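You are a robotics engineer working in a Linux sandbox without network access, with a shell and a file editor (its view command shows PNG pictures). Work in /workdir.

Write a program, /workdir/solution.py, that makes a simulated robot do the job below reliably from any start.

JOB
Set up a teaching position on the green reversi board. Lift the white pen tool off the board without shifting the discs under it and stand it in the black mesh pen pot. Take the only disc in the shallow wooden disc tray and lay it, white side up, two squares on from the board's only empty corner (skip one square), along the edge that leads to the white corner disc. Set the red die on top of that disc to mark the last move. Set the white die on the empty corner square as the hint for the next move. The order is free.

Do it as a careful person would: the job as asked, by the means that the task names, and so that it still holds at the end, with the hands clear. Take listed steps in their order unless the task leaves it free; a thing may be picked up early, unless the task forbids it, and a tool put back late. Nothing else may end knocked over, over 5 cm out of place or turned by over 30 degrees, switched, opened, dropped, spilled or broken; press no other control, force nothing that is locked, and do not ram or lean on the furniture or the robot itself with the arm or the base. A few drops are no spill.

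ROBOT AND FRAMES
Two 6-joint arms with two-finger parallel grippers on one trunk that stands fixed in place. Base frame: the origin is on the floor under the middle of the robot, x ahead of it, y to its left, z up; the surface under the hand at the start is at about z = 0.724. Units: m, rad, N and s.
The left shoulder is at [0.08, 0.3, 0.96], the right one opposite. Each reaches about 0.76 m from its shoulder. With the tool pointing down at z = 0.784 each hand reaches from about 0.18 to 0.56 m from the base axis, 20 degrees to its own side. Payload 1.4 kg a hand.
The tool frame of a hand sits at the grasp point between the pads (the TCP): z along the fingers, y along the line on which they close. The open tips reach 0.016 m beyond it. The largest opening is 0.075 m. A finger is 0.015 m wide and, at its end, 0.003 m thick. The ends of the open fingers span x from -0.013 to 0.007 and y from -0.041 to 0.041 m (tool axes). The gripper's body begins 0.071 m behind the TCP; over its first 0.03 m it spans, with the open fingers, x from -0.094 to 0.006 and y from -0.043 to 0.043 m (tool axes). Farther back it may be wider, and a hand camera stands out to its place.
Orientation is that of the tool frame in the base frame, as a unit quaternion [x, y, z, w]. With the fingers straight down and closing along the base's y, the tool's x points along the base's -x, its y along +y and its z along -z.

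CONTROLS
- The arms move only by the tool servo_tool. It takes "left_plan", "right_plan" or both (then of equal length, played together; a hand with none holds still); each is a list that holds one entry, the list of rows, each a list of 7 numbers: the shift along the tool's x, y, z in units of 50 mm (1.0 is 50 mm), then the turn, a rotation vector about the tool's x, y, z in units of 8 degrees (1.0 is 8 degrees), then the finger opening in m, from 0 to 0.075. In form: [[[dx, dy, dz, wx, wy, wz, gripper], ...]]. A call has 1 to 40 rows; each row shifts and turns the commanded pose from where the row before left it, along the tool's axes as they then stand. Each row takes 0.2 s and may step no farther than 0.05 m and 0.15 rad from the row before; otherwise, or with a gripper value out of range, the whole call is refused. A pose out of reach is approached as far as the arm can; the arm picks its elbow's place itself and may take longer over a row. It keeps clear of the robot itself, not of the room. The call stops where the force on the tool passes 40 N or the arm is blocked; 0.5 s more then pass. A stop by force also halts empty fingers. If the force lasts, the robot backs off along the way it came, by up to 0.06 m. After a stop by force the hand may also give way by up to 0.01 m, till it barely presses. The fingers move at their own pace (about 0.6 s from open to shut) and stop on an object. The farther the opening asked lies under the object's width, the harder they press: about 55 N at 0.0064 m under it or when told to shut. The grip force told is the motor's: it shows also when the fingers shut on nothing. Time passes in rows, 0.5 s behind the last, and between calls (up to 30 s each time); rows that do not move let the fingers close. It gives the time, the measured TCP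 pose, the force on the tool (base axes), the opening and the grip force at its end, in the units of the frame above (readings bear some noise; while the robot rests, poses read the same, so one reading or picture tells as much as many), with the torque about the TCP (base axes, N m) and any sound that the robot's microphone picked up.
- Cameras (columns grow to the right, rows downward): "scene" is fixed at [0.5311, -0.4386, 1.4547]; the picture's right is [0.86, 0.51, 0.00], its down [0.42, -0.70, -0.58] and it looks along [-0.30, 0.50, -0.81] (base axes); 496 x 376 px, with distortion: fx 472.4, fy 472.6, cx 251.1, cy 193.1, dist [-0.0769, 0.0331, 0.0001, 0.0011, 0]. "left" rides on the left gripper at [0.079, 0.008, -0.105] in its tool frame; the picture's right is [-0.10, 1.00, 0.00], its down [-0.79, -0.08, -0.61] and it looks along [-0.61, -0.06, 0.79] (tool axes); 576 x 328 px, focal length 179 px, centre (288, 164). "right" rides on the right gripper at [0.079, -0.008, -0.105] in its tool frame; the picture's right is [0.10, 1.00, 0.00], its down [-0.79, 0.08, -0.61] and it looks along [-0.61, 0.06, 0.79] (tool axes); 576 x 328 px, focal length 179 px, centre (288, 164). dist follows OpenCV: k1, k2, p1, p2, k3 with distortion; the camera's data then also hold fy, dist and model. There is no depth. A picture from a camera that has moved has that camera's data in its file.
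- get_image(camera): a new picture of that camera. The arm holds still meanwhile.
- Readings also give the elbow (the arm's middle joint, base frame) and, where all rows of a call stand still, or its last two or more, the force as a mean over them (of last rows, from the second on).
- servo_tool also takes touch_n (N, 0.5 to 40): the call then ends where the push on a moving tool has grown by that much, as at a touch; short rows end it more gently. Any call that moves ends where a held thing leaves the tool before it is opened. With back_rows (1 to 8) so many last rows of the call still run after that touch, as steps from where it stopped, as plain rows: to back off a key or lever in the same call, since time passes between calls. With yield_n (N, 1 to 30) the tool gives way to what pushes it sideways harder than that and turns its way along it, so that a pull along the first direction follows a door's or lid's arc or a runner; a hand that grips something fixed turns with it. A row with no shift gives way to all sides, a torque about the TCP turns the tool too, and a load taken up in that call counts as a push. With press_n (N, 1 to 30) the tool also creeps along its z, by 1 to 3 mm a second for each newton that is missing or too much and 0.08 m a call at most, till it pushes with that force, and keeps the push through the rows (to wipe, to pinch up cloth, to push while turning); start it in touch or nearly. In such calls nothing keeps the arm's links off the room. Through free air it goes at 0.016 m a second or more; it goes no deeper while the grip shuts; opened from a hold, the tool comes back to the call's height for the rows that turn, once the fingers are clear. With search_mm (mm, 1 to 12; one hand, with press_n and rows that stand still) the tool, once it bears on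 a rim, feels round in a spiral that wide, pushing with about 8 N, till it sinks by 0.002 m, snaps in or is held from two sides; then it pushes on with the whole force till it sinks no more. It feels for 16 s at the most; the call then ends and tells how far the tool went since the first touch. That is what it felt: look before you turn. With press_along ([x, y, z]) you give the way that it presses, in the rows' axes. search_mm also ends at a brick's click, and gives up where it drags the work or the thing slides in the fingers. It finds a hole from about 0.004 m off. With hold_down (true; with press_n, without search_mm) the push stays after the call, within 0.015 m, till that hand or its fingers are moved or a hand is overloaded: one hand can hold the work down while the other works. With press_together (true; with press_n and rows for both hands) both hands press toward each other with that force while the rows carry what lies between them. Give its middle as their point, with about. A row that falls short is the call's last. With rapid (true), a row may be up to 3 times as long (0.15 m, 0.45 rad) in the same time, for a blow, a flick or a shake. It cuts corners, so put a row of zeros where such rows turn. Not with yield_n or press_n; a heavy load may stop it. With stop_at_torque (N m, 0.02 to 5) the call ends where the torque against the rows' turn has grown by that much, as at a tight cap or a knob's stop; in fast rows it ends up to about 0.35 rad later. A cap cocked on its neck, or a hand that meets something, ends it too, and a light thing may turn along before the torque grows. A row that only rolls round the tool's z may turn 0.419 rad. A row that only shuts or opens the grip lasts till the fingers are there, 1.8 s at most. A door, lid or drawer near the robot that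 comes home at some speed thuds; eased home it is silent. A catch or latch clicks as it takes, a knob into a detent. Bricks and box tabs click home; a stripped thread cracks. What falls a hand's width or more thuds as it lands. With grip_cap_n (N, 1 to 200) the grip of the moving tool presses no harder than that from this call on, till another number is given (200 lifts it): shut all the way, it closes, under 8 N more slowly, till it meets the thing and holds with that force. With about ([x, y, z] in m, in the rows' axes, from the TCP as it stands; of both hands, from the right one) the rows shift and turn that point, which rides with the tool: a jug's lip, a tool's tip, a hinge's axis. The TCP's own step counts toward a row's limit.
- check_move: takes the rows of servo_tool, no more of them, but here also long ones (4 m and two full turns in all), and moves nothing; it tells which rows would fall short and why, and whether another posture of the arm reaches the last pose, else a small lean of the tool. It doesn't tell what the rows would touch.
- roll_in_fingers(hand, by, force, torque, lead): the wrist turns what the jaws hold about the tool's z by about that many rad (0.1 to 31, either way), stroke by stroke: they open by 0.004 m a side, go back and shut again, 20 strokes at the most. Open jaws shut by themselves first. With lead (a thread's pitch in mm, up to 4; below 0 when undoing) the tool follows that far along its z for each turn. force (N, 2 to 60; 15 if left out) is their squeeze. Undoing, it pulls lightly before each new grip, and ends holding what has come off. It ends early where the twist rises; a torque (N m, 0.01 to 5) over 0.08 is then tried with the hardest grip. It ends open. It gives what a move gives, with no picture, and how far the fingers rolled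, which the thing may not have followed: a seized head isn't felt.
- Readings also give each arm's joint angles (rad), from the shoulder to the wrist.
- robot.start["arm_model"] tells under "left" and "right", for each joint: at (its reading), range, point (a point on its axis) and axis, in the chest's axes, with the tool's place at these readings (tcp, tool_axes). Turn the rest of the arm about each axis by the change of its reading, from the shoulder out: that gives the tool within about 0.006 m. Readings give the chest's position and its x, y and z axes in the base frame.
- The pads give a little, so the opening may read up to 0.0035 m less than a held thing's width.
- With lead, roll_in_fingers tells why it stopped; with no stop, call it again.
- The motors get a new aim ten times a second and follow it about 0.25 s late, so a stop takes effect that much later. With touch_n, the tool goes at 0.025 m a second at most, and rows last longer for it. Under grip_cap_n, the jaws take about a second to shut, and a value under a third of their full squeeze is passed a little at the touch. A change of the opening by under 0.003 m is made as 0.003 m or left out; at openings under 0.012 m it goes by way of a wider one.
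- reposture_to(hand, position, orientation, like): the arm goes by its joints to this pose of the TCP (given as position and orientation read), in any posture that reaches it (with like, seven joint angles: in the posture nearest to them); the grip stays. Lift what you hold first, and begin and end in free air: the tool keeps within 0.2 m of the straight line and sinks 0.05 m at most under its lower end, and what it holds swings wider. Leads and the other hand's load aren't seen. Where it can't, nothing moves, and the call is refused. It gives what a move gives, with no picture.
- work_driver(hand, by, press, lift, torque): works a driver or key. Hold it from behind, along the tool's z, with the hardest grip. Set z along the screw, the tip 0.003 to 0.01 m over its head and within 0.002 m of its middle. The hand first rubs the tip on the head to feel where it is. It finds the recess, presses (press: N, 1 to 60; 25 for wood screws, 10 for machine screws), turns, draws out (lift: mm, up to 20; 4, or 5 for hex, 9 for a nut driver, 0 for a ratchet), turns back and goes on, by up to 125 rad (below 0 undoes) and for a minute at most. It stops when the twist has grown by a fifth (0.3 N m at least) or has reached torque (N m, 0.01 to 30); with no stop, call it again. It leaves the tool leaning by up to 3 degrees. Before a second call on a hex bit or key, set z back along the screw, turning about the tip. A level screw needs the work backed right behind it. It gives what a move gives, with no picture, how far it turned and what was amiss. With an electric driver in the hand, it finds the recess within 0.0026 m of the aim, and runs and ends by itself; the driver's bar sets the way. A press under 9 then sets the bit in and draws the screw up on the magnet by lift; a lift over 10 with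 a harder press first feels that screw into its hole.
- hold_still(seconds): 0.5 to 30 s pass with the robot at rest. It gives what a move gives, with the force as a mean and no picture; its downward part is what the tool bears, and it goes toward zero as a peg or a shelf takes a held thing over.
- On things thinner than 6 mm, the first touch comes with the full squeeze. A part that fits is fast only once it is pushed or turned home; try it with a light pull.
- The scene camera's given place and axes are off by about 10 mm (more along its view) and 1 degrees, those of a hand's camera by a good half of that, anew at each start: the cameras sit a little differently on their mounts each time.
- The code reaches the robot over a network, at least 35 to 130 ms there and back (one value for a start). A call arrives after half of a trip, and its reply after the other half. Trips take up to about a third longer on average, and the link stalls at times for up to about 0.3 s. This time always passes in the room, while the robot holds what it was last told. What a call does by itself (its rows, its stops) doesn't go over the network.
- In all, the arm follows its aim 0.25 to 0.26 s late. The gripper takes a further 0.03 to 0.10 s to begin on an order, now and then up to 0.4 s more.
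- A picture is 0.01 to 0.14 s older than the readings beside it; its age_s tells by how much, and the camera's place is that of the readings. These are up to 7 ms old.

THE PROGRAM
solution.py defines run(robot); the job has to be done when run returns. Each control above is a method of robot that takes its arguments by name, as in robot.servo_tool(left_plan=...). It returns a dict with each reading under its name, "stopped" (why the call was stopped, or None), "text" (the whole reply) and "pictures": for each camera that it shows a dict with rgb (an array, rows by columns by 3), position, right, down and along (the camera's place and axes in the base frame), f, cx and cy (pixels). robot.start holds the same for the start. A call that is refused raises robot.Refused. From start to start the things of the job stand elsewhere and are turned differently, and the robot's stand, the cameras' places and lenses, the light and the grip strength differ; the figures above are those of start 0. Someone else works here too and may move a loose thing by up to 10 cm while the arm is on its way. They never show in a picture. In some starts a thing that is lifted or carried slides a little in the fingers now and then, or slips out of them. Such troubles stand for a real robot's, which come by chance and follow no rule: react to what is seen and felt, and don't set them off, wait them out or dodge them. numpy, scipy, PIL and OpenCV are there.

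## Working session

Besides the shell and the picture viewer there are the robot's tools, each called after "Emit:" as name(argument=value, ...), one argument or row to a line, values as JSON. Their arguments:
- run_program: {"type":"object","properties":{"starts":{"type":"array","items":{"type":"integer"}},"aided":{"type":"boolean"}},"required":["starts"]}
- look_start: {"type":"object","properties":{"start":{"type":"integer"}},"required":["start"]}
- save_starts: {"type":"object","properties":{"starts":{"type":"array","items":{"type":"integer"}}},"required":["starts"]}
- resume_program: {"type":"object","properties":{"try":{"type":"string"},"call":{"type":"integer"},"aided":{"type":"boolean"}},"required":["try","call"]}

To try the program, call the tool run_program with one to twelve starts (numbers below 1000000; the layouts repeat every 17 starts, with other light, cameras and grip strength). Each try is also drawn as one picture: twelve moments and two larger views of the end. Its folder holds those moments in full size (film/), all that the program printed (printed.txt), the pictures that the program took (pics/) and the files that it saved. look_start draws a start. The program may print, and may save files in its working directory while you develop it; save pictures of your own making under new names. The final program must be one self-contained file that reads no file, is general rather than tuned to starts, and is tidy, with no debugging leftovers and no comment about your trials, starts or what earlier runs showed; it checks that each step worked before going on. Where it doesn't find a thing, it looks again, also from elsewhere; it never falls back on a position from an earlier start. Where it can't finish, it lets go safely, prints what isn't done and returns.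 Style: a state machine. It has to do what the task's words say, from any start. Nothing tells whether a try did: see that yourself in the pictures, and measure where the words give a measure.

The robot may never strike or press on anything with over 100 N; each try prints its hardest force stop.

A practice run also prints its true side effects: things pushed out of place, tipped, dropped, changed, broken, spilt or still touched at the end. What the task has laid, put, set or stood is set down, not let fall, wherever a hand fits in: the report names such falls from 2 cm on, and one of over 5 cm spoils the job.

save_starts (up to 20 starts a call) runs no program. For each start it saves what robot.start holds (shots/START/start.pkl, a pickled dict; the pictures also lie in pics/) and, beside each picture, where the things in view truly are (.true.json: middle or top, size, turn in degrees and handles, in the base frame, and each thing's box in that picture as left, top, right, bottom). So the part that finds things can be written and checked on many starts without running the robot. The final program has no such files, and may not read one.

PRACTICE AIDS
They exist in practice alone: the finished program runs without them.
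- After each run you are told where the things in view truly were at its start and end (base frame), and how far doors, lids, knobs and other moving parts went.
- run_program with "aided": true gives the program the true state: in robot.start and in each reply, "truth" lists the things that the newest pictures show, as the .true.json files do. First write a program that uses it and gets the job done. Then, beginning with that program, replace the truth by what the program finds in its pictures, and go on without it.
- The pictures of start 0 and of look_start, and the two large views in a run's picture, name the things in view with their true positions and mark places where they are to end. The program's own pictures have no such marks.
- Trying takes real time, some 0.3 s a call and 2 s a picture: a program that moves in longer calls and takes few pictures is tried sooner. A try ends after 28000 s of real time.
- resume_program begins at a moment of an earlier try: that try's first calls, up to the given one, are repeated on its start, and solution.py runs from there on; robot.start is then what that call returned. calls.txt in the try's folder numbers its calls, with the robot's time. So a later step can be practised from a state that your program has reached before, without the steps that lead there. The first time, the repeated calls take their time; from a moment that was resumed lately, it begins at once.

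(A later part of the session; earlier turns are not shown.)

Emit:
run_program(
  starts=[2101,2102,2103,2104,2105,2106,2107,2108,2109,2110,2111,2112],
  aided=true,
)

```text
start 2101: the program ran to its end; ended at 407 s after 211 calls; force stops 0; side effects: none; picture: runs/033_start2101/film.png
truly, at the start (base frame, m): pen tool middle [0.419, -0.211, 0.76], turned -90.0 degrees; pen pot top [0.48, 0.29, 0.728], turned -90.0 degrees; reversi disc middle [0.39, 0.15, 0.733], turned -90.0 degrees; board square a six top [0.457, -0.043, 0.748], turned -90.0 degrees; dice middle [0.523, 0.18, 0.732], turned -104.0 degrees; dice middle [0.511, 0.22, 0.732], turned -159.0 degrees; board square a eight top [0.373, -0.043, 0.748], turned -90.0 degrees; pencil middle [0.497, 0.29, 0.801], turned -90.0 degrees; pen pot middle [0.48, 0.29, 0.773], turned -90.0 degrees; disc tray middle [0.39, 0.15, 0.733], turned -90.0 degrees; reversi disc middle [0.372, -0.129, 0.751], turned 78.0 degrees; hand gel cap middle [0.608, 0.17, 0.805], turned -70.0 degrees; reversi disc middle [0.371, -0.168, 0.751], turned -171.0 degrees; reversi disc middle [0.415, -0.083, 0.751], turned 179.0 degrees; reversi disc middle [0.413, -0.127, 0.751], turned -70.0 degrees; reversi disc middle [0.374, -0.21, 0.751], turned -60.0 degrees
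truly, at the end (base frame, m): pen tool middle [0.435, -0.035, 0.757], turned -85.0 degrees; pen pot top [0.48, 0.29, 0.728], turned -90.0 degrees; reversi disc middle [0.456, -0.044, 0.751], turned -153.0 degrees; board square a six top [0.457, -0.043, 0.748], turned -90.0 degrees; dice middle [0.456, -0.046, 0.762], turned -133.0 degrees; dice middle [0.37, -0.044, 0.756], turned -170.0 degrees; board square a eight top [0.373, -0.043, 0.748], turned -90.0 degrees; reversi disc middle [0.375, -0.339, 0.751], turned 88.0 degrees; reversi disc middle [0.373, -0.294, 0.751], turned 51.0 degrees; reversi disc middle [0.416, -0.34, 0.751], turned -77.0 degrees; reversi disc middle [0.371, -0.253, 0.751], turned -23.0 degrees; reversi disc middle [0.415, -0.297, 0.751], turned 14.0 degrees; reversi disc middle [0.374, -0.21, 0.751], turned -60.0 degrees; reversi disc middle [0.417, -0.251, 0.751], turned -134.0 degrees; reversi disc middle [0.46, -0.337, 0.751], turned -114.0 degrees; reversi disc middle [0.457, -0.295, 0.751], turned -97.0 degrees
truly, parts that move: tablet volume plus key slides from 0 (shut) to 1 (open) mm: -0 at the start, -0 to -0 on the way, -0 at the end; tablet power key slides from 0 (shut) to 1 (open) mm: -0 at the start, -0 to -0 on the way, -0 at the end
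pen dropped in row 11
Trouble: injected drop.
Trouble: the pen is out of reach.
Trouble: the pen is out of reach.
Trouble: the pen is out of reach.
Trouble: the pen is out of reach.
Trouble: the pen is out of reach.
Trouble: the pen is out of reach.
Not done: pen.

discs 30 largest shift 0.0 mm
shifts {}

start 2102: the program ran to its end; ended at 1298 s after 643 calls; force stops 0; side effects: none; picture: runs/033_start2102/film.png
truly, at the start (base frame, m): pen tool middle [0.369, -0.211, 0.76], turned -90.0 degrees; pen pot top [0.43, 0.29, 0.728], turned -90.0 degrees; reversi disc middle [0.34, 0.15, 0.733], turned -90.0 degrees; board square a six top [0.407, -0.043, 0.748], turned -90.0 degrees; dice middle [0.46, 0.186, 0.732], turned 8.0 degrees; dice middle [0.492, 0.029, 0.732], turned -72.0 degrees; board square a eight top [0.323, -0.043, 0.748], turned -90.0 degrees; reversi disc middle [0.322, -0.129, 0.751], turned 78.0 degrees; reversi disc middle [0.365, -0.083, 0.751], turned 179.0 degrees; reversi disc middle [0.363, -0.127, 0.751], turned -70.0 degrees; reversi disc middle [0.321, -0.168, 0.751], turned -171.0 degrees; reversi disc middle [0.364, -0.17, 0.751], turned 41.0 degrees; reversi disc middle [0.407, -0.126, 0.751], turned 142.0 degrees; reversi disc middle [0.411, -0.168, 0.751], turned -144.0 degrees; reversi disc middle [0.324, -0.21, 0.751], turned -60.0 degrees; reversi disc middle [0.365, -0.209, 0.751], turned 115.0 degrees
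truly, at the end (base frame, m): pen tool middle [0.435, 0.294, 0.788], turned 149.0 degrees; pen pot top [0.43, 0.29, 0.728], turned -90.0 degrees; reversi disc middle [0.408, -0.036, 0.751], turned -152.0 degrees; board square a six top [0.407, -0.043, 0.748], turned -90.0 degrees; dice middle [0.41, -0.037, 0.762], turned -51.0 degrees; dice middle [0.321, -0.044, 0.756], turned -63.0 degrees; board square a eight top [0.323, -0.043, 0.748], turned -90.0 degrees; reversi disc middle [0.325, -0.339, 0.751], turned 88.0 degrees; reversi disc middle [0.366, -0.34, 0.751], turned -77.0 degrees; reversi disc middle [0.323, -0.294, 0.751], turned 51.0 degrees; reversi disc middle [0.365, -0.297, 0.751], turned 14.0 degrees; pencil middle [0.443, 0.278, 0.801], turned -106.0 degrees; reversi disc middle [0.41, -0.337, 0.751], turned -114.0 degrees; reversi disc middle [0.321, -0.253, 0.751], turned -23.0 degrees; pen pot middle [0.43, 0.29, 0.773], turned -90.0 degrees; reversi disc middle [0.407, -0.295, 0.751], turned -97.0 degrees
truly, parts that move: tablet power key slides from 0 (shut) to 1 (open) mm: -0 at the start, -0 to -0 on the way, -0 at the end
5, -3]), (29, [5, 0])] true {5: [-3, -1], 12: [-3, -5], 21: [6, -4], 11: [0, -8], 29: [6, 0]}
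strays 1 [(12, [-4, -6]), (11, [0, -7]), (21, [5, -4]), (29, [6, 1]), (27, [-6, 0]), (5, [-3, -3])] true {5: [-3, -1], 12: [-3, -5], 21: [6, -4], 11: [0, -8], 29: [6, 0]}
strays 8 [(11, [0, -6]), (21, [5, -3]), (29, [5, 0])] true {5: [-3, -1], 12: [-1, -3], 21: [6, -4], 11: [0, -8], 29: [6, 0]}
strays 1 [(63, [-9, 0]), (11, [-1, -7]), (29, [7, -1]), (61, [-7, -1]), (21, [4, -5]), (12, [-2, -5]), (5, [-3, -3])] true {5: [-3, -1], 12: [-1, -3], 21: [6, -4], 11: [0, -8], 29: [6, 0]}
strays 8 [(21, [5, -3]), (29, [5, 0])] true {5: [-3, -1], 12: [-1, -3], 21: [6, -4], 11: [0, -5], 29: [6, 0]}
strays 1 [(3, [40, 37]), (4, [42, -5]), (44, [-8, -7]), (21, [5, -4]), (29, [6, 1]), (5, [-3, -3]), (12, [-1, -4])] true {5: [-3, -1], 12: [-1, -3], 21: [6, -4], 11: [0, -5], 29: [6, 0]}
The position is set up.

discs 35 largest shift 7.2 mm
shifts {5: [-3, -1, 0], 12: [-1, -3, 0], 21: [6, -4, 0], 11: [0, -5, 0], 29: [6, 0, 0]}

start 2103: the program ran to its end; ended at 934 s after 482 calls; force stops 0; side effects: disc dish was pushed out of place; picture: runs/033_start2103/film.png
truly, at the start (base frame, m): pen tool middle [0.469, -0.211, 0.76], turned -90.0 degrees; pen pot top [0.53, 0.29, 0.728], turned -90.0 degrees; reversi disc middle [0.44, 0.15, 0.733], turned -90.0 degrees; board square a six top [0.507, -0.043, 0.748], turned -90.0 degrees; dice middle [0.578, 0.157, 0.732], turned -69.0 degrees; dice middle [0.527, 0.032, 0.732], turned -105.0 degrees; board square a eight top [0.423, -0.043, 0.748], turned -90.0 degrees; disc tray middle [0.44, 0.15, 0.733], turned -90.0 degrees; reversi disc middle [0.425, -0.339, 0.751], turned 88.0 degrees; reversi disc middle [0.423, -0.294, 0.751], turned 51.0 degrees; reversi disc middle [0.466, -0.34, 0.751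], turned -77.0 degrees; pencil middle [0.547, 0.29, 0.801], turned -90.0 degrees; pen pot middle [0.53, 0.29, 0.773], turned -90.0 degrees; reversi disc middle [0.421, -0.253, 0.751], turned -23.0 degrees; reversi disc middle [0.465, -0.297, 0.751], turned 14.0 degrees; reversi disc middle [0.465, -0.083, 0.751], turned 179.0 degrees
truly, at the end (base frame, m): pen tool middle [0.531, 0.291, 0.788], turned 26.0 degrees; pen pot top [0.53, 0.29, 0.728], turned -90.0 degrees; reversi disc middle [0.456, 0.107, 0.739], turned -116.0 degrees; board square a six top [0.506, -0.043, 0.748], turned -90.0 degrees; dice middle [0.578, 0.157, 0.732], turned -69.0 degrees; dice middle [0.422, -0.043, 0.756], turned 123.0 degrees; board square a eight top [0.422, -0.043, 0.748], turned -90.0 degrees; reversi disc middle [0.425, -0.339, 0.751], turned 88.0 degrees; reversi disc middle [0.423, -0.294, 0.751], turned 51.0 degrees; reversi disc middle [0.421, -0.254, 0.751], turned -23.0 degrees; reversi disc middle [0.466, -0.34, 0.751], turned -77.0 degrees; reversi disc middle [0.465, -0.297, 0.751], turned 14.0 degrees; reversi disc middle [0.423, -0.211, 0.751], turned -60.0 degrees; reversi disc middle [0.465, -0.251, 0.751], turned -135.0 degrees; reversi disc middle [0.509, -0.337, 0.751], turned -114.0 degrees; reversi disc middle [0.42, -0.168, 0.751], turned -171.0 degrees
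Trouble: the disc isn't where it was.
Trouble: something is in the left hand's way.
Trouble: something is in the left hand's way.
Trouble: something is in the left hand's way.
pen dropped in row 2
Trouble: injected drop.
Trouble: something is in the right hand's way.
Trouble: something is in the right hand's way.
Trouble: something is in the right hand's way.
Trouble: something is in the right hand's way.
Trouble: something is in the right hand's way.
Trouble: something is in the right hand's way.
Trouble: the disc doesn't stay in its place.
strays 8 [] true {12: [4, -1]}
Not done: disc, red die.

discs 25 largest shift 4.1 mm
shifts {12: [4, -1, 0]}

start 2104: the program ran to its end; ended at 1047 s after 506 calls; force stops 0; side effects: none; picture: runs/033_start2104/film.png
truly, at the start (base frame, m): pen tool middle [0.469, -0.261, 0.76], turned -90.0 degrees; pen pot top [0.53, 0.24, 0.728], turned -90.0 degrees; reversi disc middle [0.44, 0.1, 0.733], turned -90.0 degrees; board square a six top [0.507, -0.093, 0.748], turned -90.0 degrees; dice middle [0.572, 0.087, 0.732], turned 50.0 degrees; dice middle [0.522, 0.156, 0.732], turned -110.0 degrees; board square a eight top [0.423, -0.093, 0.748], turned -90.0 degrees; disc tray middle [0.44, 0.1, 0.733], turned -90.0 degrees; pencil middle [0.547, 0.24, 0.801], turned -90.0 degrees; pen pot middle [0.53, 0.24, 0.773], turned -90.0 degrees; reversi disc middle [0.422, -0.179, 0.751], turned 78.0 degrees; reversi disc middle [0.465, -0.133, 0.751], turned 179.0 degrees; reversi disc middle [0.421, -0.218, 0.751], turned -171.0 degrees; reversi disc middle [0.463, -0.177, 0.751], turned -70.0 degrees; reversi disc middle [0.464, -0.22, 0.751], turned 41.0 degrees; reversi disc middle [0.424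, -0.26, 0.751], turned -60.0 degrees
truly, at the end (base frame, m): pen tool middle [0.525, 0.24, 0.785], turned 35.0 degrees; pen pot top [0.53, 0.24, 0.728], turned -90.0 degrees; reversi disc middle [0.508, -0.094, 0.751], turned -25.0 degrees; board square a six top [0.507, -0.093, 0.748], turned -90.0 degrees; dice middle [0.509, -0.095, 0.762], turned 49.0 degrees; dice middle [0.423, -0.093, 0.756], turned 165.0 degrees; board square a eight top [0.423, -0.093, 0.748], turned -90.0 degrees; reversi disc middle [0.425, -0.389, 0.751], turned 88.0 degrees; reversi disc middle [0.423, -0.344, 0.751], turned 51.0 degrees; reversi disc middle [0.421, -0.303, 0.751], turned -23.0 degrees; reversi disc middle [0.466, -0.39, 0.751], turned -77.0 degrees; reversi disc middle [0.465, -0.347, 0.751], turned 14.0 degrees; reversi disc middle [0.424, -0.26, 0.751], turned -60.0 degrees; reversi disc middle [0.467, -0.301, 0.751], turned -134.0 degrees; reversi disc middle [0.421, -0.218, 0.751], turned -171.0 degrees; reversi disc middle [0.465, -0.259, 0.751], turned 115.0 degrees
e {14: [-3, -8], 13: [5, -6]}
strays 8 [(13, [5, -7]), (14, [-3, -8])] true {14: [-3, -8], 13: [5, -6]}
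strays 1 [(14, [-3, -9]), (13, [5, -7]), (40, [-4, 1])] true {14: [-3, -8], 13: [5, -6]}
strays 8 [(14, [-3, -8]), (13, [4, -6])] true {14: [-3, -8], 13: [4, -6]}
strays 1 [(14, [-3, -8]), (13, [4, -7]), (16, [7, 4]), (37, [-3, 6]), (2, [4, 3]), (54, [4, 3]), (43, [4, -2])] true {14: [-3, -8], 13: [4, -6]}
strays 8 [(14, [-3, -8]), (13, [4, -6])] true {14: [-3, -8], 13: [4, -6]}
strays 1 [(63, [-11, -3]), (13, [5, -7]), (14, [-3, -8]), (29, [-7, 0]), (2, [5, 3]), (43, [4, -2])] true {14: [-3, -8], 13: [4, -6]}
strays 8 [(13, [4, -6])] true {14: [2, -3], 13: [4, -6]}
strays 1 [(13, [4, -7])] true {14: [2, -3], 13: [4, -6]}
strays 8 [(13, [4, -6])] true {14: [2, -3], 13: [4, -6]}
strays 1 [(0, [5, 9]), (13, [4, -7]), (40, [-4, 1])] true {14: [2, -3], 13: [4, -6]}
The position is set up.

discs 25 largest shift 7.2 mm
shifts {14: [2, -3, 0], 13: [4, -6, 0]}

start 2105: the program ran to its end; ended at 1082 s after 522 calls; force stops 0; side effects: none; picture: runs/033_start2105/film.png
truly, at the start (base frame, m): pen tool middle [0.419, -0.211, 0.76], turned -90.0 degrees; pen pot top [0.48, 0.29, 0.728], turned -90.0 degrees; reversi disc middle [0.39, 0.15, 0.733], turned -90.0 degrees; board square a six top [0.457, -0.043, 0.748], turned -90.0 degrees; dice middle [0.5, 0.21, 0.732], turned 30.0 degrees; dice middle [0.552, 0.176, 0.732], turned -7.0 degrees; board square a eight top [0.373, -0.043, 0.748], turned -90.0 degrees; reversi disc middle [0.372, -0.129, 0.751], turned 78.0 degrees; reversi disc middle [0.415, -0.083, 0.751], turned 179.0 degrees; reversi disc middle [0.371, -0.168, 0.751], turned -171.0 degrees; reversi disc middle [0.413, -0.126, 0.751], turned -70.0 degrees; reversi disc middle [0.414, -0.17, 0.751], turned 41.0 degrees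; reversi disc middle [0.374, -0.21, 0.751], turned -60.0 degrees; reversi disc middle [0.457, -0.126, 0.751], turned 142.0 degrees; reversi disc middle [0.415, -0.209, 0.751], turned 115.0 degrees; reversi disc middle [0.461, -0.168, 0.751], turned -144.0 degrees
truly, at the end (base frame, m): pen tool middle [0.464, 0.307, 0.791], turned 6.0 degrees; pen pot top [0.479, 0.292, 0.728], turned -90.0 degrees; reversi disc middle [0.457, -0.042, 0.751], turned -21.0 degrees; board square a six top [0.457, -0.043, 0.748], turned -90.0 degrees; dice middle [0.458, -0.042, 0.762], turned -41.0 degrees; dice middle [0.374, -0.043, 0.756], turned -107.0 degrees; board square a eight top [0.373, -0.043, 0.748], turned -90.0 degrees; reversi disc middle [0.375, -0.339, 0.751], turned 88.0 degrees; reversi disc middle [0.374, -0.294, 0.751], turned 51.0 degrees; reversi disc middle [0.371, -0.253, 0.751], turned -23.0 degrees; reversi disc middle [0.416, -0.339, 0.751], turned -77.0 degrees; reversi disc middle [0.415, -0.297, 0.751], turned 14.0 degrees; reversi disc middle [0.374, -0.21, 0.751], turned -60.0 degrees; reversi disc middle [0.417, -0.251, 0.751], turned -134.0 degrees; reversi disc middle [0.46, -0.337, 0.751], turned -114.0 degrees; reversi disc middle [0.457, -0.295, 0.751], turned -97.0 degrees
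truly, parts that move: tablet volume minus key slides from 0 (shut) to 1 (open) mm: -0 at the start, -0 to -0 on the way, -0 at the end
 8 [(29, [6, -1]), (20, [0, -6]), (21, [5, -3]), (37, [5, 0])] true {21: [5, -4], 20: [0, -5], 29: [6, 0], 37: [5, 0]}
strays 1 [(11, [46, 37]), (12, [47, -4]), (21, [5, -4]), (20, [0, -6]), (54, [5, 2]), (40, [-5, 2]), (29, [5, 0])] true {21: [5, -4], 20: [0, -5], 29: [6, 0], 37: [5, 0]}
strays 8 [(21, [5, -4]), (20, [0, -6]), (29, [5, -1]), (37, [5, 0])] true {21: [5, -4], 20: [0, -5], 29: [6, 0], 37: [5, 0]}
strays 1 [(3, [41, 1]), (21, [5, -4]), (20, [0, -6]), (40, [-5, 1]), (37, [5, 0]), (29, [5, 0]), (54, [4, 2])] true {21: [5, -4], 20: [0, -5], 29: [6, 0], 37: [5, 0]}
strays 8 [(20, [0, -6]), (29, [5, -1]), (37, [5, 0]), (21, [4, -3])] true {21: [4, -3], 20: [0, -5], 29: [6, 0], 37: [5, 0]}
strays 1 [(1, [44, 43]), (2, [46, 2]), (20, [0, -6]), (50, [-4, -3]), (29, [5, 0]), (21, [4, -3]), (37, [4, 0])] true {21: [4, -3], 20: [0, -5], 29: [6, 0], 37: [5, 0]}
The position is set up.

discs 30 largest shift 6.0 mm
shifts {21: [4, -3, 0], 20: [0, -5, 0], 29: [6, 0, 0], 37: [5, 0, 0]}

start 2106: the program ran to its end; ended at 1094 s after 545 calls; force stops 0; side effects: none; picture: runs/033_start2106/film.png
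truly, at the start (base frame, m): pen tool middle [0.419, -0.161, 0.76], turned -90.0 degrees; pen pot top [0.48, 0.34, 0.728], turned -90.0 degrees; reversi disc middle [0.39, 0.2, 0.733], turned -90.0 degrees; board square a six top [0.457, 0.007, 0.748], turned -90.0 degrees; dice middle [0.533, 0.113, 0.732], turned 38.0 degrees; dice middle [0.502, 0.247, 0.732], turned 142.0 degrees; board square a eight top [0.373, 0.007, 0.748], turned -90.0 degrees; reversi disc middle [0.375, -0.289, 0.751], turned 88.0 degrees; reversi disc middle [0.416, -0.29, 0.751], turned -77.0 degrees; disc tray middle [0.39, 0.2, 0.733], turned -90.0 degrees; reversi disc middle [0.373, -0.244, 0.751], turned 51.0 degrees; reversi disc middle [0.415, -0.247, 0.751], turned 14.0 degrees; reversi disc middle [0.46, -0.287, 0.751], turned -114.0 degrees; reversi disc middle [0.371, -0.203, 0.751], turned -23.0 degrees; reversi disc middle [0.457, -0.245, 0.751], turned -97.0 degrees; pencil middle [0.497, 0.34, 0.801], turned -90.0 degrees
truly, at the end (base frame, m): pen tool middle [0.475, 0.35, 0.789], turned 27.0 degrees; pen pot top [0.48, 0.34, 0.728], turned -90.0 degrees; reversi disc middle [0.459, 0.008, 0.751], turned -164.0 degrees; board square a six top [0.457, 0.007, 0.748], turned -90.0 degrees; dice middle [0.459, 0.006, 0.762], turned 54.0 degrees; dice middle [0.371, 0.008, 0.756], turned 14.0 degrees; board square a eight top [0.373, 0.007, 0.748], turned -90.0 degrees; reversi disc middle [0.375, -0.289, 0.751], turned 88.0 degrees; reversi disc middle [0.373, -0.244, 0.751], turned 51.0 degrees; reversi disc middle [0.416, -0.29, 0.751], turned -77.0 degrees; pencil middle [0.497, 0.34, 0.801], turned -90.0 degrees; pen pot middle [0.48, 0.34, 0.773], turned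 -90.0 degrees; reversi disc middle [0.415, -0.247, 0.751], turned 14.0 degrees; reversi disc middle [0.371, -0.203, 0.751], turned -23.0 degrees; reversi disc middle [0.46, -0.287, 0.751], turned -114.0 degrees; reversi disc middle [0.417, -0.201, 0.751], turned -134.0 degrees
, 14: [-3, 1], 21: [6, -2], 29: [3, 0]}
strays 1 [(4, [38, 41]), (17, [5, 7]), (21, [5, -2]), (58, [-4, -3]), (12, [-1, -4])] true {12: [0, -3], 13: [-4, 0], 14: [-3, 1], 21: [6, -2], 29: [3, 0]}
strays 8 [(21, [7, 0])] true {12: [0, -3], 13: [-4, 0], 14: [-3, 1], 21: [7, 0], 29: [3, 0]}
strays 1 [(4, [38, 41]), (17, [4, 6]), (21, [6, 0]), (58, [-4, -2])] true {12: [0, -3], 13: [-4, 0], 14: [-3, 1], 21: [7, 0], 29: [3, 0]}
strays 8 [(21, [7, 0])] true {12: [0, -3], 13: [-4, 0], 14: [-3, 1], 21: [7, 0], 29: [3, 0]}
strays 1 [(4, [38, 41]), (17, [4, 6]), (21, [6, 0]), (58, [-4, -3]), (12, [-1, -4])] true {12: [0, -3], 13: [-4, 0], 14: [-3, 1], 21: [7, 0], 29: [3, 0]}
strays 8 [(21, [5, 0])] true {12: [0, -3], 13: [-4, 0], 14: [-3, 1], 21: [5, 0], 29: [3, 0]}
strays 1 [(10, [6, 8]), (58, [-4, -3])] true {12: [0, -3], 13: [-4, 0], 14: [-3, 1], 21: [5, 0], 29: [3, 0]}
The position is set up.

discs 29 largest shift 5.0 mm
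shifts {12: [0, -3, 0], 13: [-4, 0, 0], 14: [-3, 1, 0], 21: [5, 0, 0], 29: [3, 0, 0]}

start 2107: the program ran to its end; ended at 515 s after 263 calls; force stops 0; side effects: none; picture: runs/033_start2107/film.png
truly, at the start (base frame, m): pen tool middle [0.419, -0.261, 0.76], turned -90.0 degrees; pen pot top [0.48, 0.24, 0.728], turned -90.0 degrees; reversi disc middle [0.39, 0.1, 0.733], turned -90.0 degrees; board square a six top [0.457, -0.093, 0.748], turned -90.0 degrees; dice middle [0.554, 0.083, 0.732], turned -1.0 degrees; dice middle [0.513, -0.014, 0.732], turned 160.0 degrees; board square a eight top [0.373, -0.093, 0.748], turned -90.0 degrees; pencil middle [0.497, 0.24, 0.801], turned -90.0 degrees; disc tray middle [0.39, 0.1, 0.733], turned -90.0 degrees; pen pot middle [0.48, 0.24, 0.773], turned -90.0 degrees; reversi disc middle [0.372, -0.179, 0.751], turned 78.0 degrees; hand gel cap middle [0.608, 0.12, 0.805], turned -70.0 degrees; reversi disc middle [0.371, -0.218, 0.751], turned -171.0 degrees; reversi disc middle [0.415, -0.133, 0.751], turned 179.0 degrees; reversi disc middle [0.413, -0.177, 0.751], turned -70.0 degrees; reversi disc middle [0.414, -0.22, 0.751], turned 41.0 degrees
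truly, at the end (base frame, m): pen tool middle [0.461, 0.253, 0.791], turned 5.0 degrees; pen pot top [0.48, 0.24, 0.728], turned -90.0 degrees; reversi disc middle [0.457, -0.094, 0.751], turned -24.0 degrees; board square a six top [0.457, -0.093, 0.748], turned -90.0 degrees; dice middle [0.458, -0.094, 0.762], turned -45.0 degrees; dice middle [0.372, -0.093, 0.756], turned -167.0 degrees; board square a eight top [0.373, -0.093, 0.748], turned -90.0 degrees; reversi disc middle [0.375, -0.388, 0.751], turned 88.0 degrees; reversi disc middle [0.374, -0.344, 0.751], turned 51.0 degrees; reversi disc middle [0.372, -0.303, 0.751], turned -23.0 degrees; reversi disc middle [0.416, -0.39, 0.751], turned -77.0 degrees; reversi disc middle [0.415, -0.347, 0.751], turned 14.0 degrees; reversi disc middle [0.374, -0.26, 0.751], turned -60.0 degrees; reversi disc middle [0.417, -0.301, 0.751], turned -134.0 degrees; reversi disc middle [0.371, -0.218, 0.751], turned -171.0 degrees; reversi disc middle [0.415, -0.259, 0.751], turned 115.0 degrees
truly, parts that move: tablet power key slides from 0 (shut) to 1 (open) mm: -0 at the start, -0 to -0 on the way, -0 at the end
pen dropped in row 6
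Trouble: injected drop.
strays 8 [(14, [-6, 2])] true {14: [-5, 2]}
strays 1 [(2, [7, 7]), (14, [-6, 1]), (24, [5, 3]), (46, [3, 3])] true {14: [-5, 2]}
strays 8 [] true {}
The position is set up.

discs 28 largest shift 2.2 mm
shifts {}

start 2108: the program ran to its end; ended at 464 s after 231 calls; force stops 0; side effects: none; picture: runs/033_start2108/film.png
truly, at the start (base frame, m): pen tool middle [0.369, -0.161, 0.76], turned -90.0 degrees; pen pot top [0.43, 0.34, 0.728], turned -90.0 degrees; reversi disc middle [0.34, 0.2, 0.733], turned -90.0 degrees; board square a six top [0.407, 0.007, 0.748], turned -90.0 degrees; dice middle [0.487, 0.119, 0.732], turned -64.0 degrees; dice middle [0.426, 0.247, 0.732], turned -36.0 degrees; board square a eight top [0.323, 0.007, 0.748], turned -90.0 degrees; reversi disc middle [0.322, -0.079, 0.751], turned 78.0 degrees; reversi disc middle [0.365, -0.033, 0.751], turned 179.0 degrees; reversi disc middle [0.363, -0.077, 0.751], turned -70.0 degrees; reversi disc middle [0.321, -0.118, 0.751], turned -171.0 degrees; reversi disc middle [0.364, -0.12, 0.751], turned 41.0 degrees; reversi disc middle [0.407, -0.076, 0.751], turned 142.0 degrees; reversi disc middle [0.324, -0.16, 0.751], turned -60.0 degrees; reversi disc middle [0.365, -0.159, 0.751], turned 115.0 degrees; reversi disc middle [0.411, -0.118, 0.751], turned -144.0 degrees
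truly, at the end (base frame, m): pen tool middle [0.435, 0.33, 0.789], turned -159.0 degrees; pen pot top [0.43, 0.34, 0.728], turned -90.0 degrees; reversi disc middle [0.406, 0.007, 0.751], turned 170.0 degrees; board square a six top [0.407, 0.007, 0.748], turned -90.0 degrees; dice middle [0.408, 0.006, 0.762], turned -40.0 degrees; dice middle [0.319, 0.007, 0.756], turned -78.0 degrees; board square a eight top [0.323, 0.007, 0.748], turned -90.0 degrees; pencil middle [0.444, 0.351, 0.801], turned -78.0 degrees; reversi disc middle [0.325, -0.289, 0.751], turned 88.0 degrees; reversi disc middle [0.366, -0.29, 0.751], turned -77.0 degrees; pen pot middle [0.43, 0.34, 0.773], turned -90.0 degrees; reversi disc middle [0.323, -0.244, 0.751], turned 51.0 degrees; reversi disc middle [0.365, -0.247, 0.751], turned 14.0 degrees; reversi disc middle [0.41, -0.287, 0.751], turned -114.0 degrees; reversi disc middle [0.321, -0.203, 0.751], turned -23.0 degrees; reversi disc middle [0.407, -0.245, 0.751], turned -97.0 degrees
pen dropped in row 7
Trouble: injected drop.
strays 8 [(14, [-1, 4])] true {14: [-2, 4]}
strays 1 [(3, [40, 42]), (11, [-2, 43]), (4, [2, 39]), (58, [-5, -1])] true {14: [-2, 4]}
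The position is set up.

discs 29 largest shift 4.5 mm
shifts {14: [-2, 4, 0]}

start 2109: the program ran to its end; ended at 751 s after 378 calls; force stops 0; side effects: none; picture: runs/033_start2109/film.png
truly, at the start (base frame, m): pen tool middle [0.419, -0.211, 0.76], turned -90.0 degrees; pen pot top [0.48, 0.29, 0.728], turned -90.0 degrees; reversi disc middle [0.39, 0.15, 0.733], turned -90.0 degrees; board square a six top [0.457, -0.043, 0.748], turned -90.0 degrees; dice middle [0.541, 0.059, 0.732], turned -10.0 degrees; dice middle [0.558, 0.12, 0.732], turned -113.0 degrees; board square a eight top [0.373, -0.043, 0.748], turned -90.0 degrees; disc tray middle [0.39, 0.15, 0.733], turned -90.0 degrees; pencil middle [0.497, 0.29, 0.801], turned -90.0 degrees; pen pot middle [0.48, 0.29, 0.773], turned -90.0 degrees; reversi disc middle [0.375, -0.339, 0.751], turned 88.0 degrees; reversi disc middle [0.416, -0.339, 0.751], turned -77.0 degrees; reversi disc middle [0.374, -0.294, 0.751], turned 51.0 degrees; hand gel cap middle [0.608, 0.17, 0.805], turned -70.0 degrees; reversi disc middle [0.415, -0.297, 0.751], turned 14.0 degrees; hand gel bottle middle [0.608, 0.17, 0.764], turned -70.0 degrees
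truly, at the end (base frame, m): pen tool middle [0.48, 0.285, 0.785], turned 44.0 degrees; pen pot top [0.48, 0.29, 0.728], turned -90.0 degrees; reversi disc middle [0.457, -0.044, 0.751], turned -151.0 degrees; board square a six top [0.457, -0.043, 0.748], turned -90.0 degrees; dice middle [0.457, -0.046, 0.762], turned -42.0 degrees; dice middle [0.375, -0.04, 0.756], turned -139.0 degrees; board square a eight top [0.373, -0.043, 0.748], turned -90.0 degrees; reversi disc middle [0.375, -0.339, 0.751], turned 88.0 degrees; reversi disc middle [0.374, -0.294, 0.751], turned 51.0 degrees; reversi disc middle [0.416, -0.339, 0.751], turned -77.0 degrees; reversi disc middle [0.371, -0.253, 0.751], turned -23.0 degrees; reversi disc middle [0.415, -0.297, 0.751], turned 14.0 degrees; reversi disc middle [0.417, -0.251, 0.751], turned -134.0 degrees; reversi disc middle [0.374, -0.21, 0.751], turned -60.0 degrees; reversi disc middle [0.46, -0.337, 0.751], turned -114.0 degrees; reversi disc middle [0.457, -0.295, 0.751], turned -97.0 degrees
pen dropped in row 11
Trouble: injected drop.
strays 8 [(13, [-1, -5]), (57, [-5, -1])] true {13: [0, -5]}
strays 1 [(1, [6, 9]), (13, [-1, -6]), (40, [-5, 0]), (57, [-5, 0]), (28, [-4, 1])] true {13: [0, -5]}
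strays 8 [(13, [-1, -5]), (57, [-5, -1])] true {13: [0, -5]}
strays 1 [(1, [7, 9]), (13, [-1, -6]), (40, [-5, 0]), (57, [-5, 0]), (63, [-4, -1])] true {13: [0, -5]}
strays 8 [(57, [-5, -1]), (13, [0, -4])] true {13: [1, -5]}
strays 1 [(13, [0, -6]), (61, [-3, 4]), (40, [-5, 0]), (57, [-5, 0])] true {13: [1, -5]}
strays 8 [(57, [-5, -1]), (13, [0, -4])] true {13: [1, -5]}
strays 1 [(54, [9, 4]), (57, [-6, 0]), (13, [0, -5]), (40, [-5, 0])] true {13: [1, -5]}
strays 8 [(57, [-5, -1])] true {13: [2, -4]}
The position is set up.

discs 30 largest shift 4.5 mm
shifts {13: [2, -4, 0]}

start 2110: the program ran to its end; ended at 624 s after 305 calls; force stops 0; side effects: none; picture: runs/033_start2110/film.png
truly, at the start (base frame, m): pen tool middle [0.369, -0.211, 0.76], turned -90.0 degrees; pen pot top [0.43, 0.29, 0.728], turned -90.0 degrees; reversi disc middle [0.34, 0.15, 0.733], turned -90.0 degrees; board square a six top [0.407, -0.043, 0.748], turned -90.0 degrees; dice middle [0.47, 0.198, 0.732], turned 134.0 degrees; dice middle [0.428, 0.15, 0.732], turned 129.0 degrees; board square a eight top [0.323, -0.043, 0.748], turned -90.0 degrees; reversi disc middle [0.365, -0.083, 0.751], turned 179.0 degrees; reversi disc middle [0.322, -0.129, 0.751], turned 78.0 degrees; reversi disc middle [0.363, -0.126, 0.751], turned -70.0 degrees; reversi disc middle [0.407, -0.126, 0.751], turned 142.0 degrees; reversi disc middle [0.321, -0.168, 0.751], turned -171.0 degrees; reversi disc middle [0.364, -0.17, 0.751], turned 41.0 degrees; reversi disc middle [0.452, -0.085, 0.751], turned -80.0 degrees; reversi disc middle [0.411, -0.168, 0.751], turned -144.0 degrees; reversi disc middle [0.45, -0.127, 0.751], turned -6.0 degrees
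truly, at the end (base frame, m): pen tool middle [0.45, 0.303, 0.791], turned 164.0 degrees; pen pot top [0.43, 0.29, 0.728], turned -90.0 degrees; reversi disc middle [0.407, -0.044, 0.751], turned 144.0 degrees; board square a six top [0.407, -0.043, 0.748], turned -90.0 degrees; dice middle [0.406, -0.044, 0.762], turned 46.0 degrees; dice middle [0.322, -0.042, 0.756], turned 98.0 degrees; board square a eight top [0.323, -0.043, 0.748], turned -90.0 degrees; reversi disc middle [0.325, -0.339, 0.751], turned 88.0 degrees; reversi disc middle [0.323, -0.294, 0.751], turned 51.0 degrees; reversi disc middle [0.366, -0.34, 0.751], turned -77.0 degrees; reversi disc middle [0.365, -0.297, 0.751], turned 14.0 degrees; reversi disc middle [0.321, -0.253, 0.751], turned -23.0 degrees; reversi disc middle [0.41, -0.337, 0.751], turned -114.0 degrees; pencil middle [0.447, 0.29, 0.801], turned -90.0 degrees; reversi disc middle [0.367, -0.251, 0.751], turned -134.0 degrees; reversi disc middle [0.407, -0.295, 0.751], turned -97.0 degrees
truly, parts that move: tablet volume plus key slides from 0 (shut) to 1 (open) mm: -0 at the start, -0 to -0 on the way, -0 at the end
Trouble: the disc isn't where it was.
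pen dropped in row 4
Trouble: injected drop.
strays 8 [(14, [-4, 1])] true {14: [-3, 1]}
strays 1 [(3, [4, 4]), (61, [-2, -5]), (49, [-4, 1]), (14, [-4, 0])] true {14: [-3, 1]}
strays 8 [] true {}
The position is set up.

discs 27 largest shift 1.4 mm
shifts {}

start 2111: the program ran to its end; ended at 409 s after 210 calls; force stops 0; side effects: none; picture: runs/033_start2111/film.png
truly, at the start (base frame, m): pen tool middle [0.469, -0.211, 0.76], turned -90.0 degrees; pen pot top [0.53, 0.29, 0.728], turned -90.0 degrees; reversi disc middle [0.44, 0.15, 0.733], turned -90.0 degrees; board square a six top [0.507, -0.043, 0.748], turned -90.0 degrees; dice middle [0.597, 0.194, 0.732], turned -26.0 degrees; dice middle [0.538, 0.146, 0.732], turned 115.0 degrees; board square a eight top [0.423, -0.043, 0.748], turned -90.0 degrees; disc tray middle [0.44, 0.15, 0.733], turned -90.0 degrees; reversi disc middle [0.425, -0.339, 0.751], turned 88.0 degrees; reversi disc middle [0.423, -0.294, 0.751], turned 51.0 degrees; reversi disc middle [0.466, -0.34, 0.751], turned -77.0 degrees; reversi disc middle [0.421, -0.253, 0.751], turned -23.0 degrees; reversi disc middle [0.465, -0.297, 0.751], turned 14.0 degrees; pencil middle [0.547, 0.29, 0.801], turned -90.0 degrees; reversi disc middle [0.51, -0.337, 0.751], turned -114.0 degrees; reversi disc middle [0.467, -0.251, 0.751], turned -134.0 degrees
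truly, at the end (base frame, m): pen tool middle [0.496, 0.058, 0.731], turned -175.0 degrees; pen pot top [0.53, 0.29, 0.728], turned -90.0 degrees; reversi disc middle [0.505, -0.04, 0.751], turned -2.0 degrees; board square a six top [0.507, -0.043, 0.748], turned -90.0 degrees; dice middle [0.503, -0.038, 0.762], turned -37.0 degrees; dice middle [0.424, -0.043, 0.756], turned -13.0 degrees; board square a eight top [0.423, -0.043, 0.748], turned -90.0 degrees; reversi disc middle [0.425, -0.339, 0.751], turned 88.0 degrees; reversi disc middle [0.423, -0.294, 0.751], turned 51.0 degrees; reversi disc middle [0.421, -0.253, 0.751], turned -23.0 degrees; reversi disc middle [0.466, -0.34, 0.751], turned -77.0 degrees; reversi disc middle [0.465, -0.297, 0.751], turned 14.0 degrees; reversi disc middle [0.424, -0.21, 0.751], turned -60.0 degrees; reversi disc middle [0.467, -0.251, 0.751], turned -134.0 degrees; reversi disc middle [0.51, -0.337, 0.751], turned -114.0 degrees; reversi disc middle [0.507, -0.295, 0.751], turned -97.0 degrees
pen dropped in row 11
Trouble: injected drop.
Trouble: the pen is out of reach.
Trouble: the pen is out of reach.
Trouble: the pen is out of reach.
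Trouble: the pen is out of reach.
Trouble: the pen is out of reach.
Trouble: the pen is out of reach.
Not done: pen.

discs 25 largest shift 0.0 mm
shifts {}

start 2112: the program ran to its end; ended at 447 s after 241 calls; force stops 0; side effects: none; picture: runs/033_start2112/film.png
truly, at the start (base frame, m): pen tool middle [0.469, -0.161, 0.76], turned -90.0 degrees; pen pot top [0.53, 0.34, 0.728], turned -90.0 degrees; reversi disc middle [0.44, 0.2, 0.733], turned -90.0 degrees; board square a six top [0.507, 0.007, 0.748], turned -90.0 degrees; dice middle [0.566, 0.094, 0.732], turned -126.0 degrees; dice middle [0.551, 0.148, 0.732], turned 61.0 degrees; board square a eight top [0.423, 0.007, 0.748], turned -90.0 degrees; reversi disc middle [0.425, -0.289, 0.751], turned 88.0 degrees; reversi disc middle [0.466, -0.289, 0.751], turned -77.0 degrees; disc tray middle [0.44, 0.2, 0.733], turned -90.0 degrees; reversi disc middle [0.51, -0.287, 0.751], turned -114.0 degrees; reversi disc middle [0.424, -0.244, 0.751], turned 51.0 degrees; reversi disc middle [0.465, -0.247, 0.751], turned 14.0 degrees; pencil middle [0.547, 0.34, 0.801], turned -90.0 degrees; reversi disc middle [0.55, -0.288, 0.751], turned -151.0 degrees; reversi disc middle [0.507, -0.245, 0.751], turned -97.0 degrees
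truly, at the end (base frame, m): pen tool middle [0.528, 0.344, 0.788], turned 36.0 degrees; pen pot top [0.53, 0.34, 0.728], turned -90.0 degrees; reversi disc middle [0.507, 0.008, 0.751], turned -163.0 degrees; board square a six top [0.507, 0.007, 0.748], turned -90.0 degrees; dice middle [0.506, 0.011, 0.762], turned -121.0 degrees; dice middle [0.423, 0.006, 0.756], turned 111.0 degrees; board square a eight top [0.423, 0.007, 0.748], turned -90.0 degrees; reversi disc middle [0.425, -0.289, 0.751], turned 88.0 degrees; reversi disc middle [0.424, -0.244, 0.751], turned 51.0 degrees; reversi disc middle [0.466, -0.29, 0.751], turned -77.0 degrees; pencil middle [0.547, 0.337, 0.801], turned -90.0 degrees; reversi disc middle [0.465, -0.247, 0.751], turned 14.0 degrees; reversi disc middle [0.421, -0.203, 0.751], turned -23.0 degrees; pen pot middle [0.53, 0.34, 0.773], turned -90.0 degrees; reversi disc middle [0.51, -0.287, 0.751], turned -114.0 degrees; disc tray middle [0.44, 0.2, 0.733], turned -90.0 degrees
pen dropped in row 3
Trouble: injected drop.
strays 8 [] true {}
The position is set up.

discs 28 largest shift 1.4 mm
shifts {}
```

```bash
cd /workdir && grep -n -m60 "" runs/033_start2103/trace.txt >/dev/null; awk '/== survey/{c++} c>=1' runs/033_start2103/trace.txt | grep -v "look .* fit True$" | head -75 | cut -c1-220
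```

```text
== survey None cpu 5 call 26
   [27] t69 left 10 rows to [263.6 386.8 986.6] err [1.2 1.2 1.2] F [2.9 0.8 1.3] open 75.1
   [29] t72 left 7 rows to [387.7 316.9 962.2] err [-2.8  0.2 -2.7] F [-2.8  0.1 -1.1] open 75.1
   [31] t75 left 8 rows to [448.  160.4 965.6] err [1.6 1.2 0.5] F [-6.5  2.3 -2.2] open 75.1
   [33] t78 left 10 rows to [291.7 104.5 967. ] err [ 1.4 -1.7  2. ] F [ 3.  -1.2  0.9] open 75.1
   [34] look left fit False
   [35] t81 left 12 rows to [260.  386.3 982.7] err [-3.6  2.1 -2.4] F [-2.1 -1.9 -2. ] open 75.1
   [36] t86 right 18 rows to [299.   33.5 963.1] err [-0.  -0.6 -2.3] F [-3.3 -5.  -2.3] open 75.1
   [37] recognise 5 tray e[-3.   2.1  0. ] pot e[-0.9  1.6  0. ] bottle [681.4 161.2 725.1] red die e[-0.   1.3  0. ] pen e[-1.8 29.7  0.3] disc e[0.5 0.2 0.5] white die e[0.7 0.2 0. ] end 0.00 off [205.2, 138.2, 131.1]
== approach disc cpu 12 call 37
   [38] t96 right 10 rows to [448.3 138.6 790.3] err [-2.2 -1.5  2.3] F [-4.2 -5.7  1. ] open 75.1
   [40] look right fit False true in tool [-18.7  20.1  77. ] tilt 0
   [40] fit disc q 0.09 moved [16.2 46.5  0. ]
Trouble: the disc isn't where it was.
== recover disc cpu 14 call 40
   [41] t101 right 5 rows to [450.4 137.7 834. ] err [ 0.4 -1.5 -4.8] F [-0.8 -1.  -2.3] open 50.3
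== survey disc cpu 14 call 41
   [42] t106 right 21 rows to [ 263.2 -385.8  987.4] err [0.6 0.3 2.2] F [-2.2  1.6 -2.4] open 50.3
   [44] t108 left 7 rows to [390.  317.3 965. ] err [-0.2 -1.7 -0. ] F [-4.6  0.3  0.3] open 75.1
   [46] t111 left 8 rows to [447.5 158.6 965. ] err [ 1.2 -0.4 -0.2] F [-5.8  2.1 -1.3] open 75.1
   [48] t114 left 10 rows to [288.3 105.8 968. ] err [-2.  -0.3  2.9] F [ 4.2 -2.6  1.6] open 75.1
   [49] look left fit False
   [50] t118 left 12 rows to [264.3 385.8 982.6] err [ 0.7  1.7 -2.5] F [-2.1 -1.9 -0.8] open 75.1
   [51] t123 right 18 rows to [302.4  32.2 967.3] err [ 1.3 -0.8  1.7] F [-3.8 -5.9 -2.2] open 50.3
   [52] recognise 5 tray e[-5.   2.9  0. ] pot e[0.3 0.8 0. ] bottle [680.4 161.3 725.1] red die e[0.1 0.8 0. ] pen e[-1.6 29.5  0.3] disc e[ 0.7 -0.   0.5] white die e[ 0.6 -0.2  0. ] end 0.00 off [247.7, 123.4, 130.8]
== approach disc cpu 18 call 52
   [53] t131 right 18 rows to [ 260.2 -382.6  982.8] err [-3.4  1.4 -2.4] F [-2.3  1.4 -1.3] open 50.3
   [54] t137 left 24 rows to [479.6 186.5 789.7] err [-0.6 -1.   1.2] F [-2.9  1.8  0.9] open 75.1
   [56] look left fit False true in tool [24.   1.3 49.9] tilt 0
   [56] fit disc q 0.99 moved [ 0.6 -2.5  0. ]
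   [57] t140 left 2 rows to [479.1 183.4 773. ] err [-1.1  0.8  1.2] F [-4.2  4.   1. ] open 50.3
   [58] look left fit False true in tool [13.3  0.7 37.3] tilt 0
   [58] fit disc q 0.99 moved [0.5 0.6 0. ]
== pick disc cpu 18 call 58
   [59] t141 left 2 rows to [481.7 183.3 760.1] err [0.8 0.2 1. ] F [ 0.2 -0.2  2. ] open 50.3
   [60] t142 left 1 rows to [482.2 183.4 752.6] err [1.5 0.2 0.7] F [-0.5 -0.3  1.8] open 50.3
   [61] t144 left 1 rows to [481.9 183.2 749.5] err [1.2 0.1 1.5] F [-1.7  1.3  2.7] open 50.3
   [62] t145 left 1 rows to [481.9 183.2 749.2] err [1.2 0.1 1.5] F [-3.   1.8  3.1] open 50.3
   [63] t146 left 1 rows to [482.2 183.1 749.2] err [ 1.6 -0.   1. ] F [ 3.2 -1.   3. ] open 50.3
   [64] t147 left 1 rows to [481.8 183.  749.2] err [ 1.  -0.   1.3] F [1.  1.  3.5] open 50.3
   [65] t148 left 1 rows to [481.6 183.3 748.9] err [1.1 0.1 1.2] F [-2.1  2.   4.9] open 50.3
   [69] t158 left 6 rows to [473.9 184.7 776.1] err [ -6.7   1.3 -10.7] F [ 0.5 -0.1 -3.2] open 37.0
== place disc cpu 18 call 69
   [70] t165 left 28 rows to [523.9 -42.7 810.1] err [-1.   1.3  1.9] F [ 1.7 -1.8 -0.9] open 37.0
   [71] look left fit True true in tool [ 2.2  1.5 16.2] tilt 1 held [ 2.5  0.  16.7]
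   [72] t167 left 3 rows to [521.7 -44.7 783.8] err [-2.7  0.4 -1.9] F [-2.9  3.2  0.4] open 37.4
   [73] look left fit True true in tool [ 2.2  1.9 16.5] tilt 1 held [ 2.5  0.  16.7]
   [74] t168 left 1 rows to [525.5 -47.1 781. ] err [ 1.5 -1.9  5.1] F [-1.9  2.8  1.4] open 37.4
   [75] look left fit True true in tool [ 2.   1.5 16.3] tilt 1 held [ 2.5  0.  16.7]
   [75] fit disc q 0.91 moved [-3.7  1.6  0. ]
   [76] t170 left 1 rows to [525.2 -47.  780. ] err [ 5.4 -2.1  4.5] F [ 7.  -2.5  0.9] open 37.4
   [78] t172 left 2 rows to [525.  -46.8 779.4] err [ 4.6 -2.   8. ] F [-4.5  3.4  2.5] open 37.4
Trouble: something is in the left hand's way.
== recover disc cpu 19 call 78
   [80] t179 left 22 rows to [ 252.6  386.7 1013.2] err [-11.6   2.1 -11.2] F [-0.3 -1.6 -2.8] open 37.0
   [81] look scene fit True true in tool [ 1.1  2.7 17.8] tilt 14 held [ 1.5  2.7 17. ]
   [82] t184 right 18 rows to [303.   31.7 965.2] err [ 1.3 -1.2  0.1] F [-2.8 -4.9 -1.9] open 50.3
   [83] look right fit True true in tool [ 0.8  2.7 16.9] tilt 14 held [ 1.5  2.7 17. ]
   [84] t187 right 10 rows to [ 364.4 -169.1  967.4] err [ 0.3 -0.1  2.4] F [3.1 1.3 0.1] open 50.3
   [85] look right fit True true in tool [ 0.9  2.7 17. ] tilt 14 held [ 1.5  2.7 17. ]
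   [86] t189 right 7 rows to [ 449.1 -299.5  962.1] err [-1.9  0.  -3.6] F [-5.2  0.4 -2.3] open 50.3
   [87] look right fit True true in tool [ 0.9  2.6 17. ] tilt 14 held [ 1.5  2.7 17. ]
   [87] recognise 4 tray ? pot e[-0.9 -1.7  0. ] bottle [678.  160.9 725.1] red die e[-0.6  0.3  0. ] pen e[-2.5 30.   0.3] disc ? white die e[0.7 0.5 0. ] end 0.00 off []
== place disc cpu 22 call 87
   [88] t195 right 10 rows to [ 264.2 -385.5  988.8] err [1.4 0.1 3.4] F [2.5 0.5 0.1] open 50.3
   [89] t200 left 21 rows to [524.  -38.4 805.2] err [ 0.3  3.  -2.5] F [-4.7  3.   0.3] open 37.0
   [90] look left fit True true in tool [ 1.   1.5 17.7] tilt 2 held [ 1.5  2.7 17. ]
   [91] t202 left 3 rows to [520.  -43.7 783.7] err [-1.6  1.  -1.8] F [-2.   3.6  0.3] open 37.0
   [92] look left fit True true in tool [ 0.7  1.2 17.1] tilt 1 held [ 1.5  2.7 17. ]
   [93] t203 left 1 rows to [522.7 -46.2 781.8] err [ 1.7 -1.2  6.1] F [0.4 0.8 1.3] open 37.0
   [94] look left fit True true in tool [ 1.4  2.1 16.9] tilt 0 held [ 1.5  2.7 17. ]
   [94] fit disc q 0.85 moved [-1.4  0.7  0. ]
   [96] t206 left 2 rows to [524.1 -47.8 779.9] err [ 2.9 -3.1  9.1] F [-4.3  4.3  4.4] open 37.4
Trouble: something is in the left hand's way.
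== recover disc cpu 22 call 96
```

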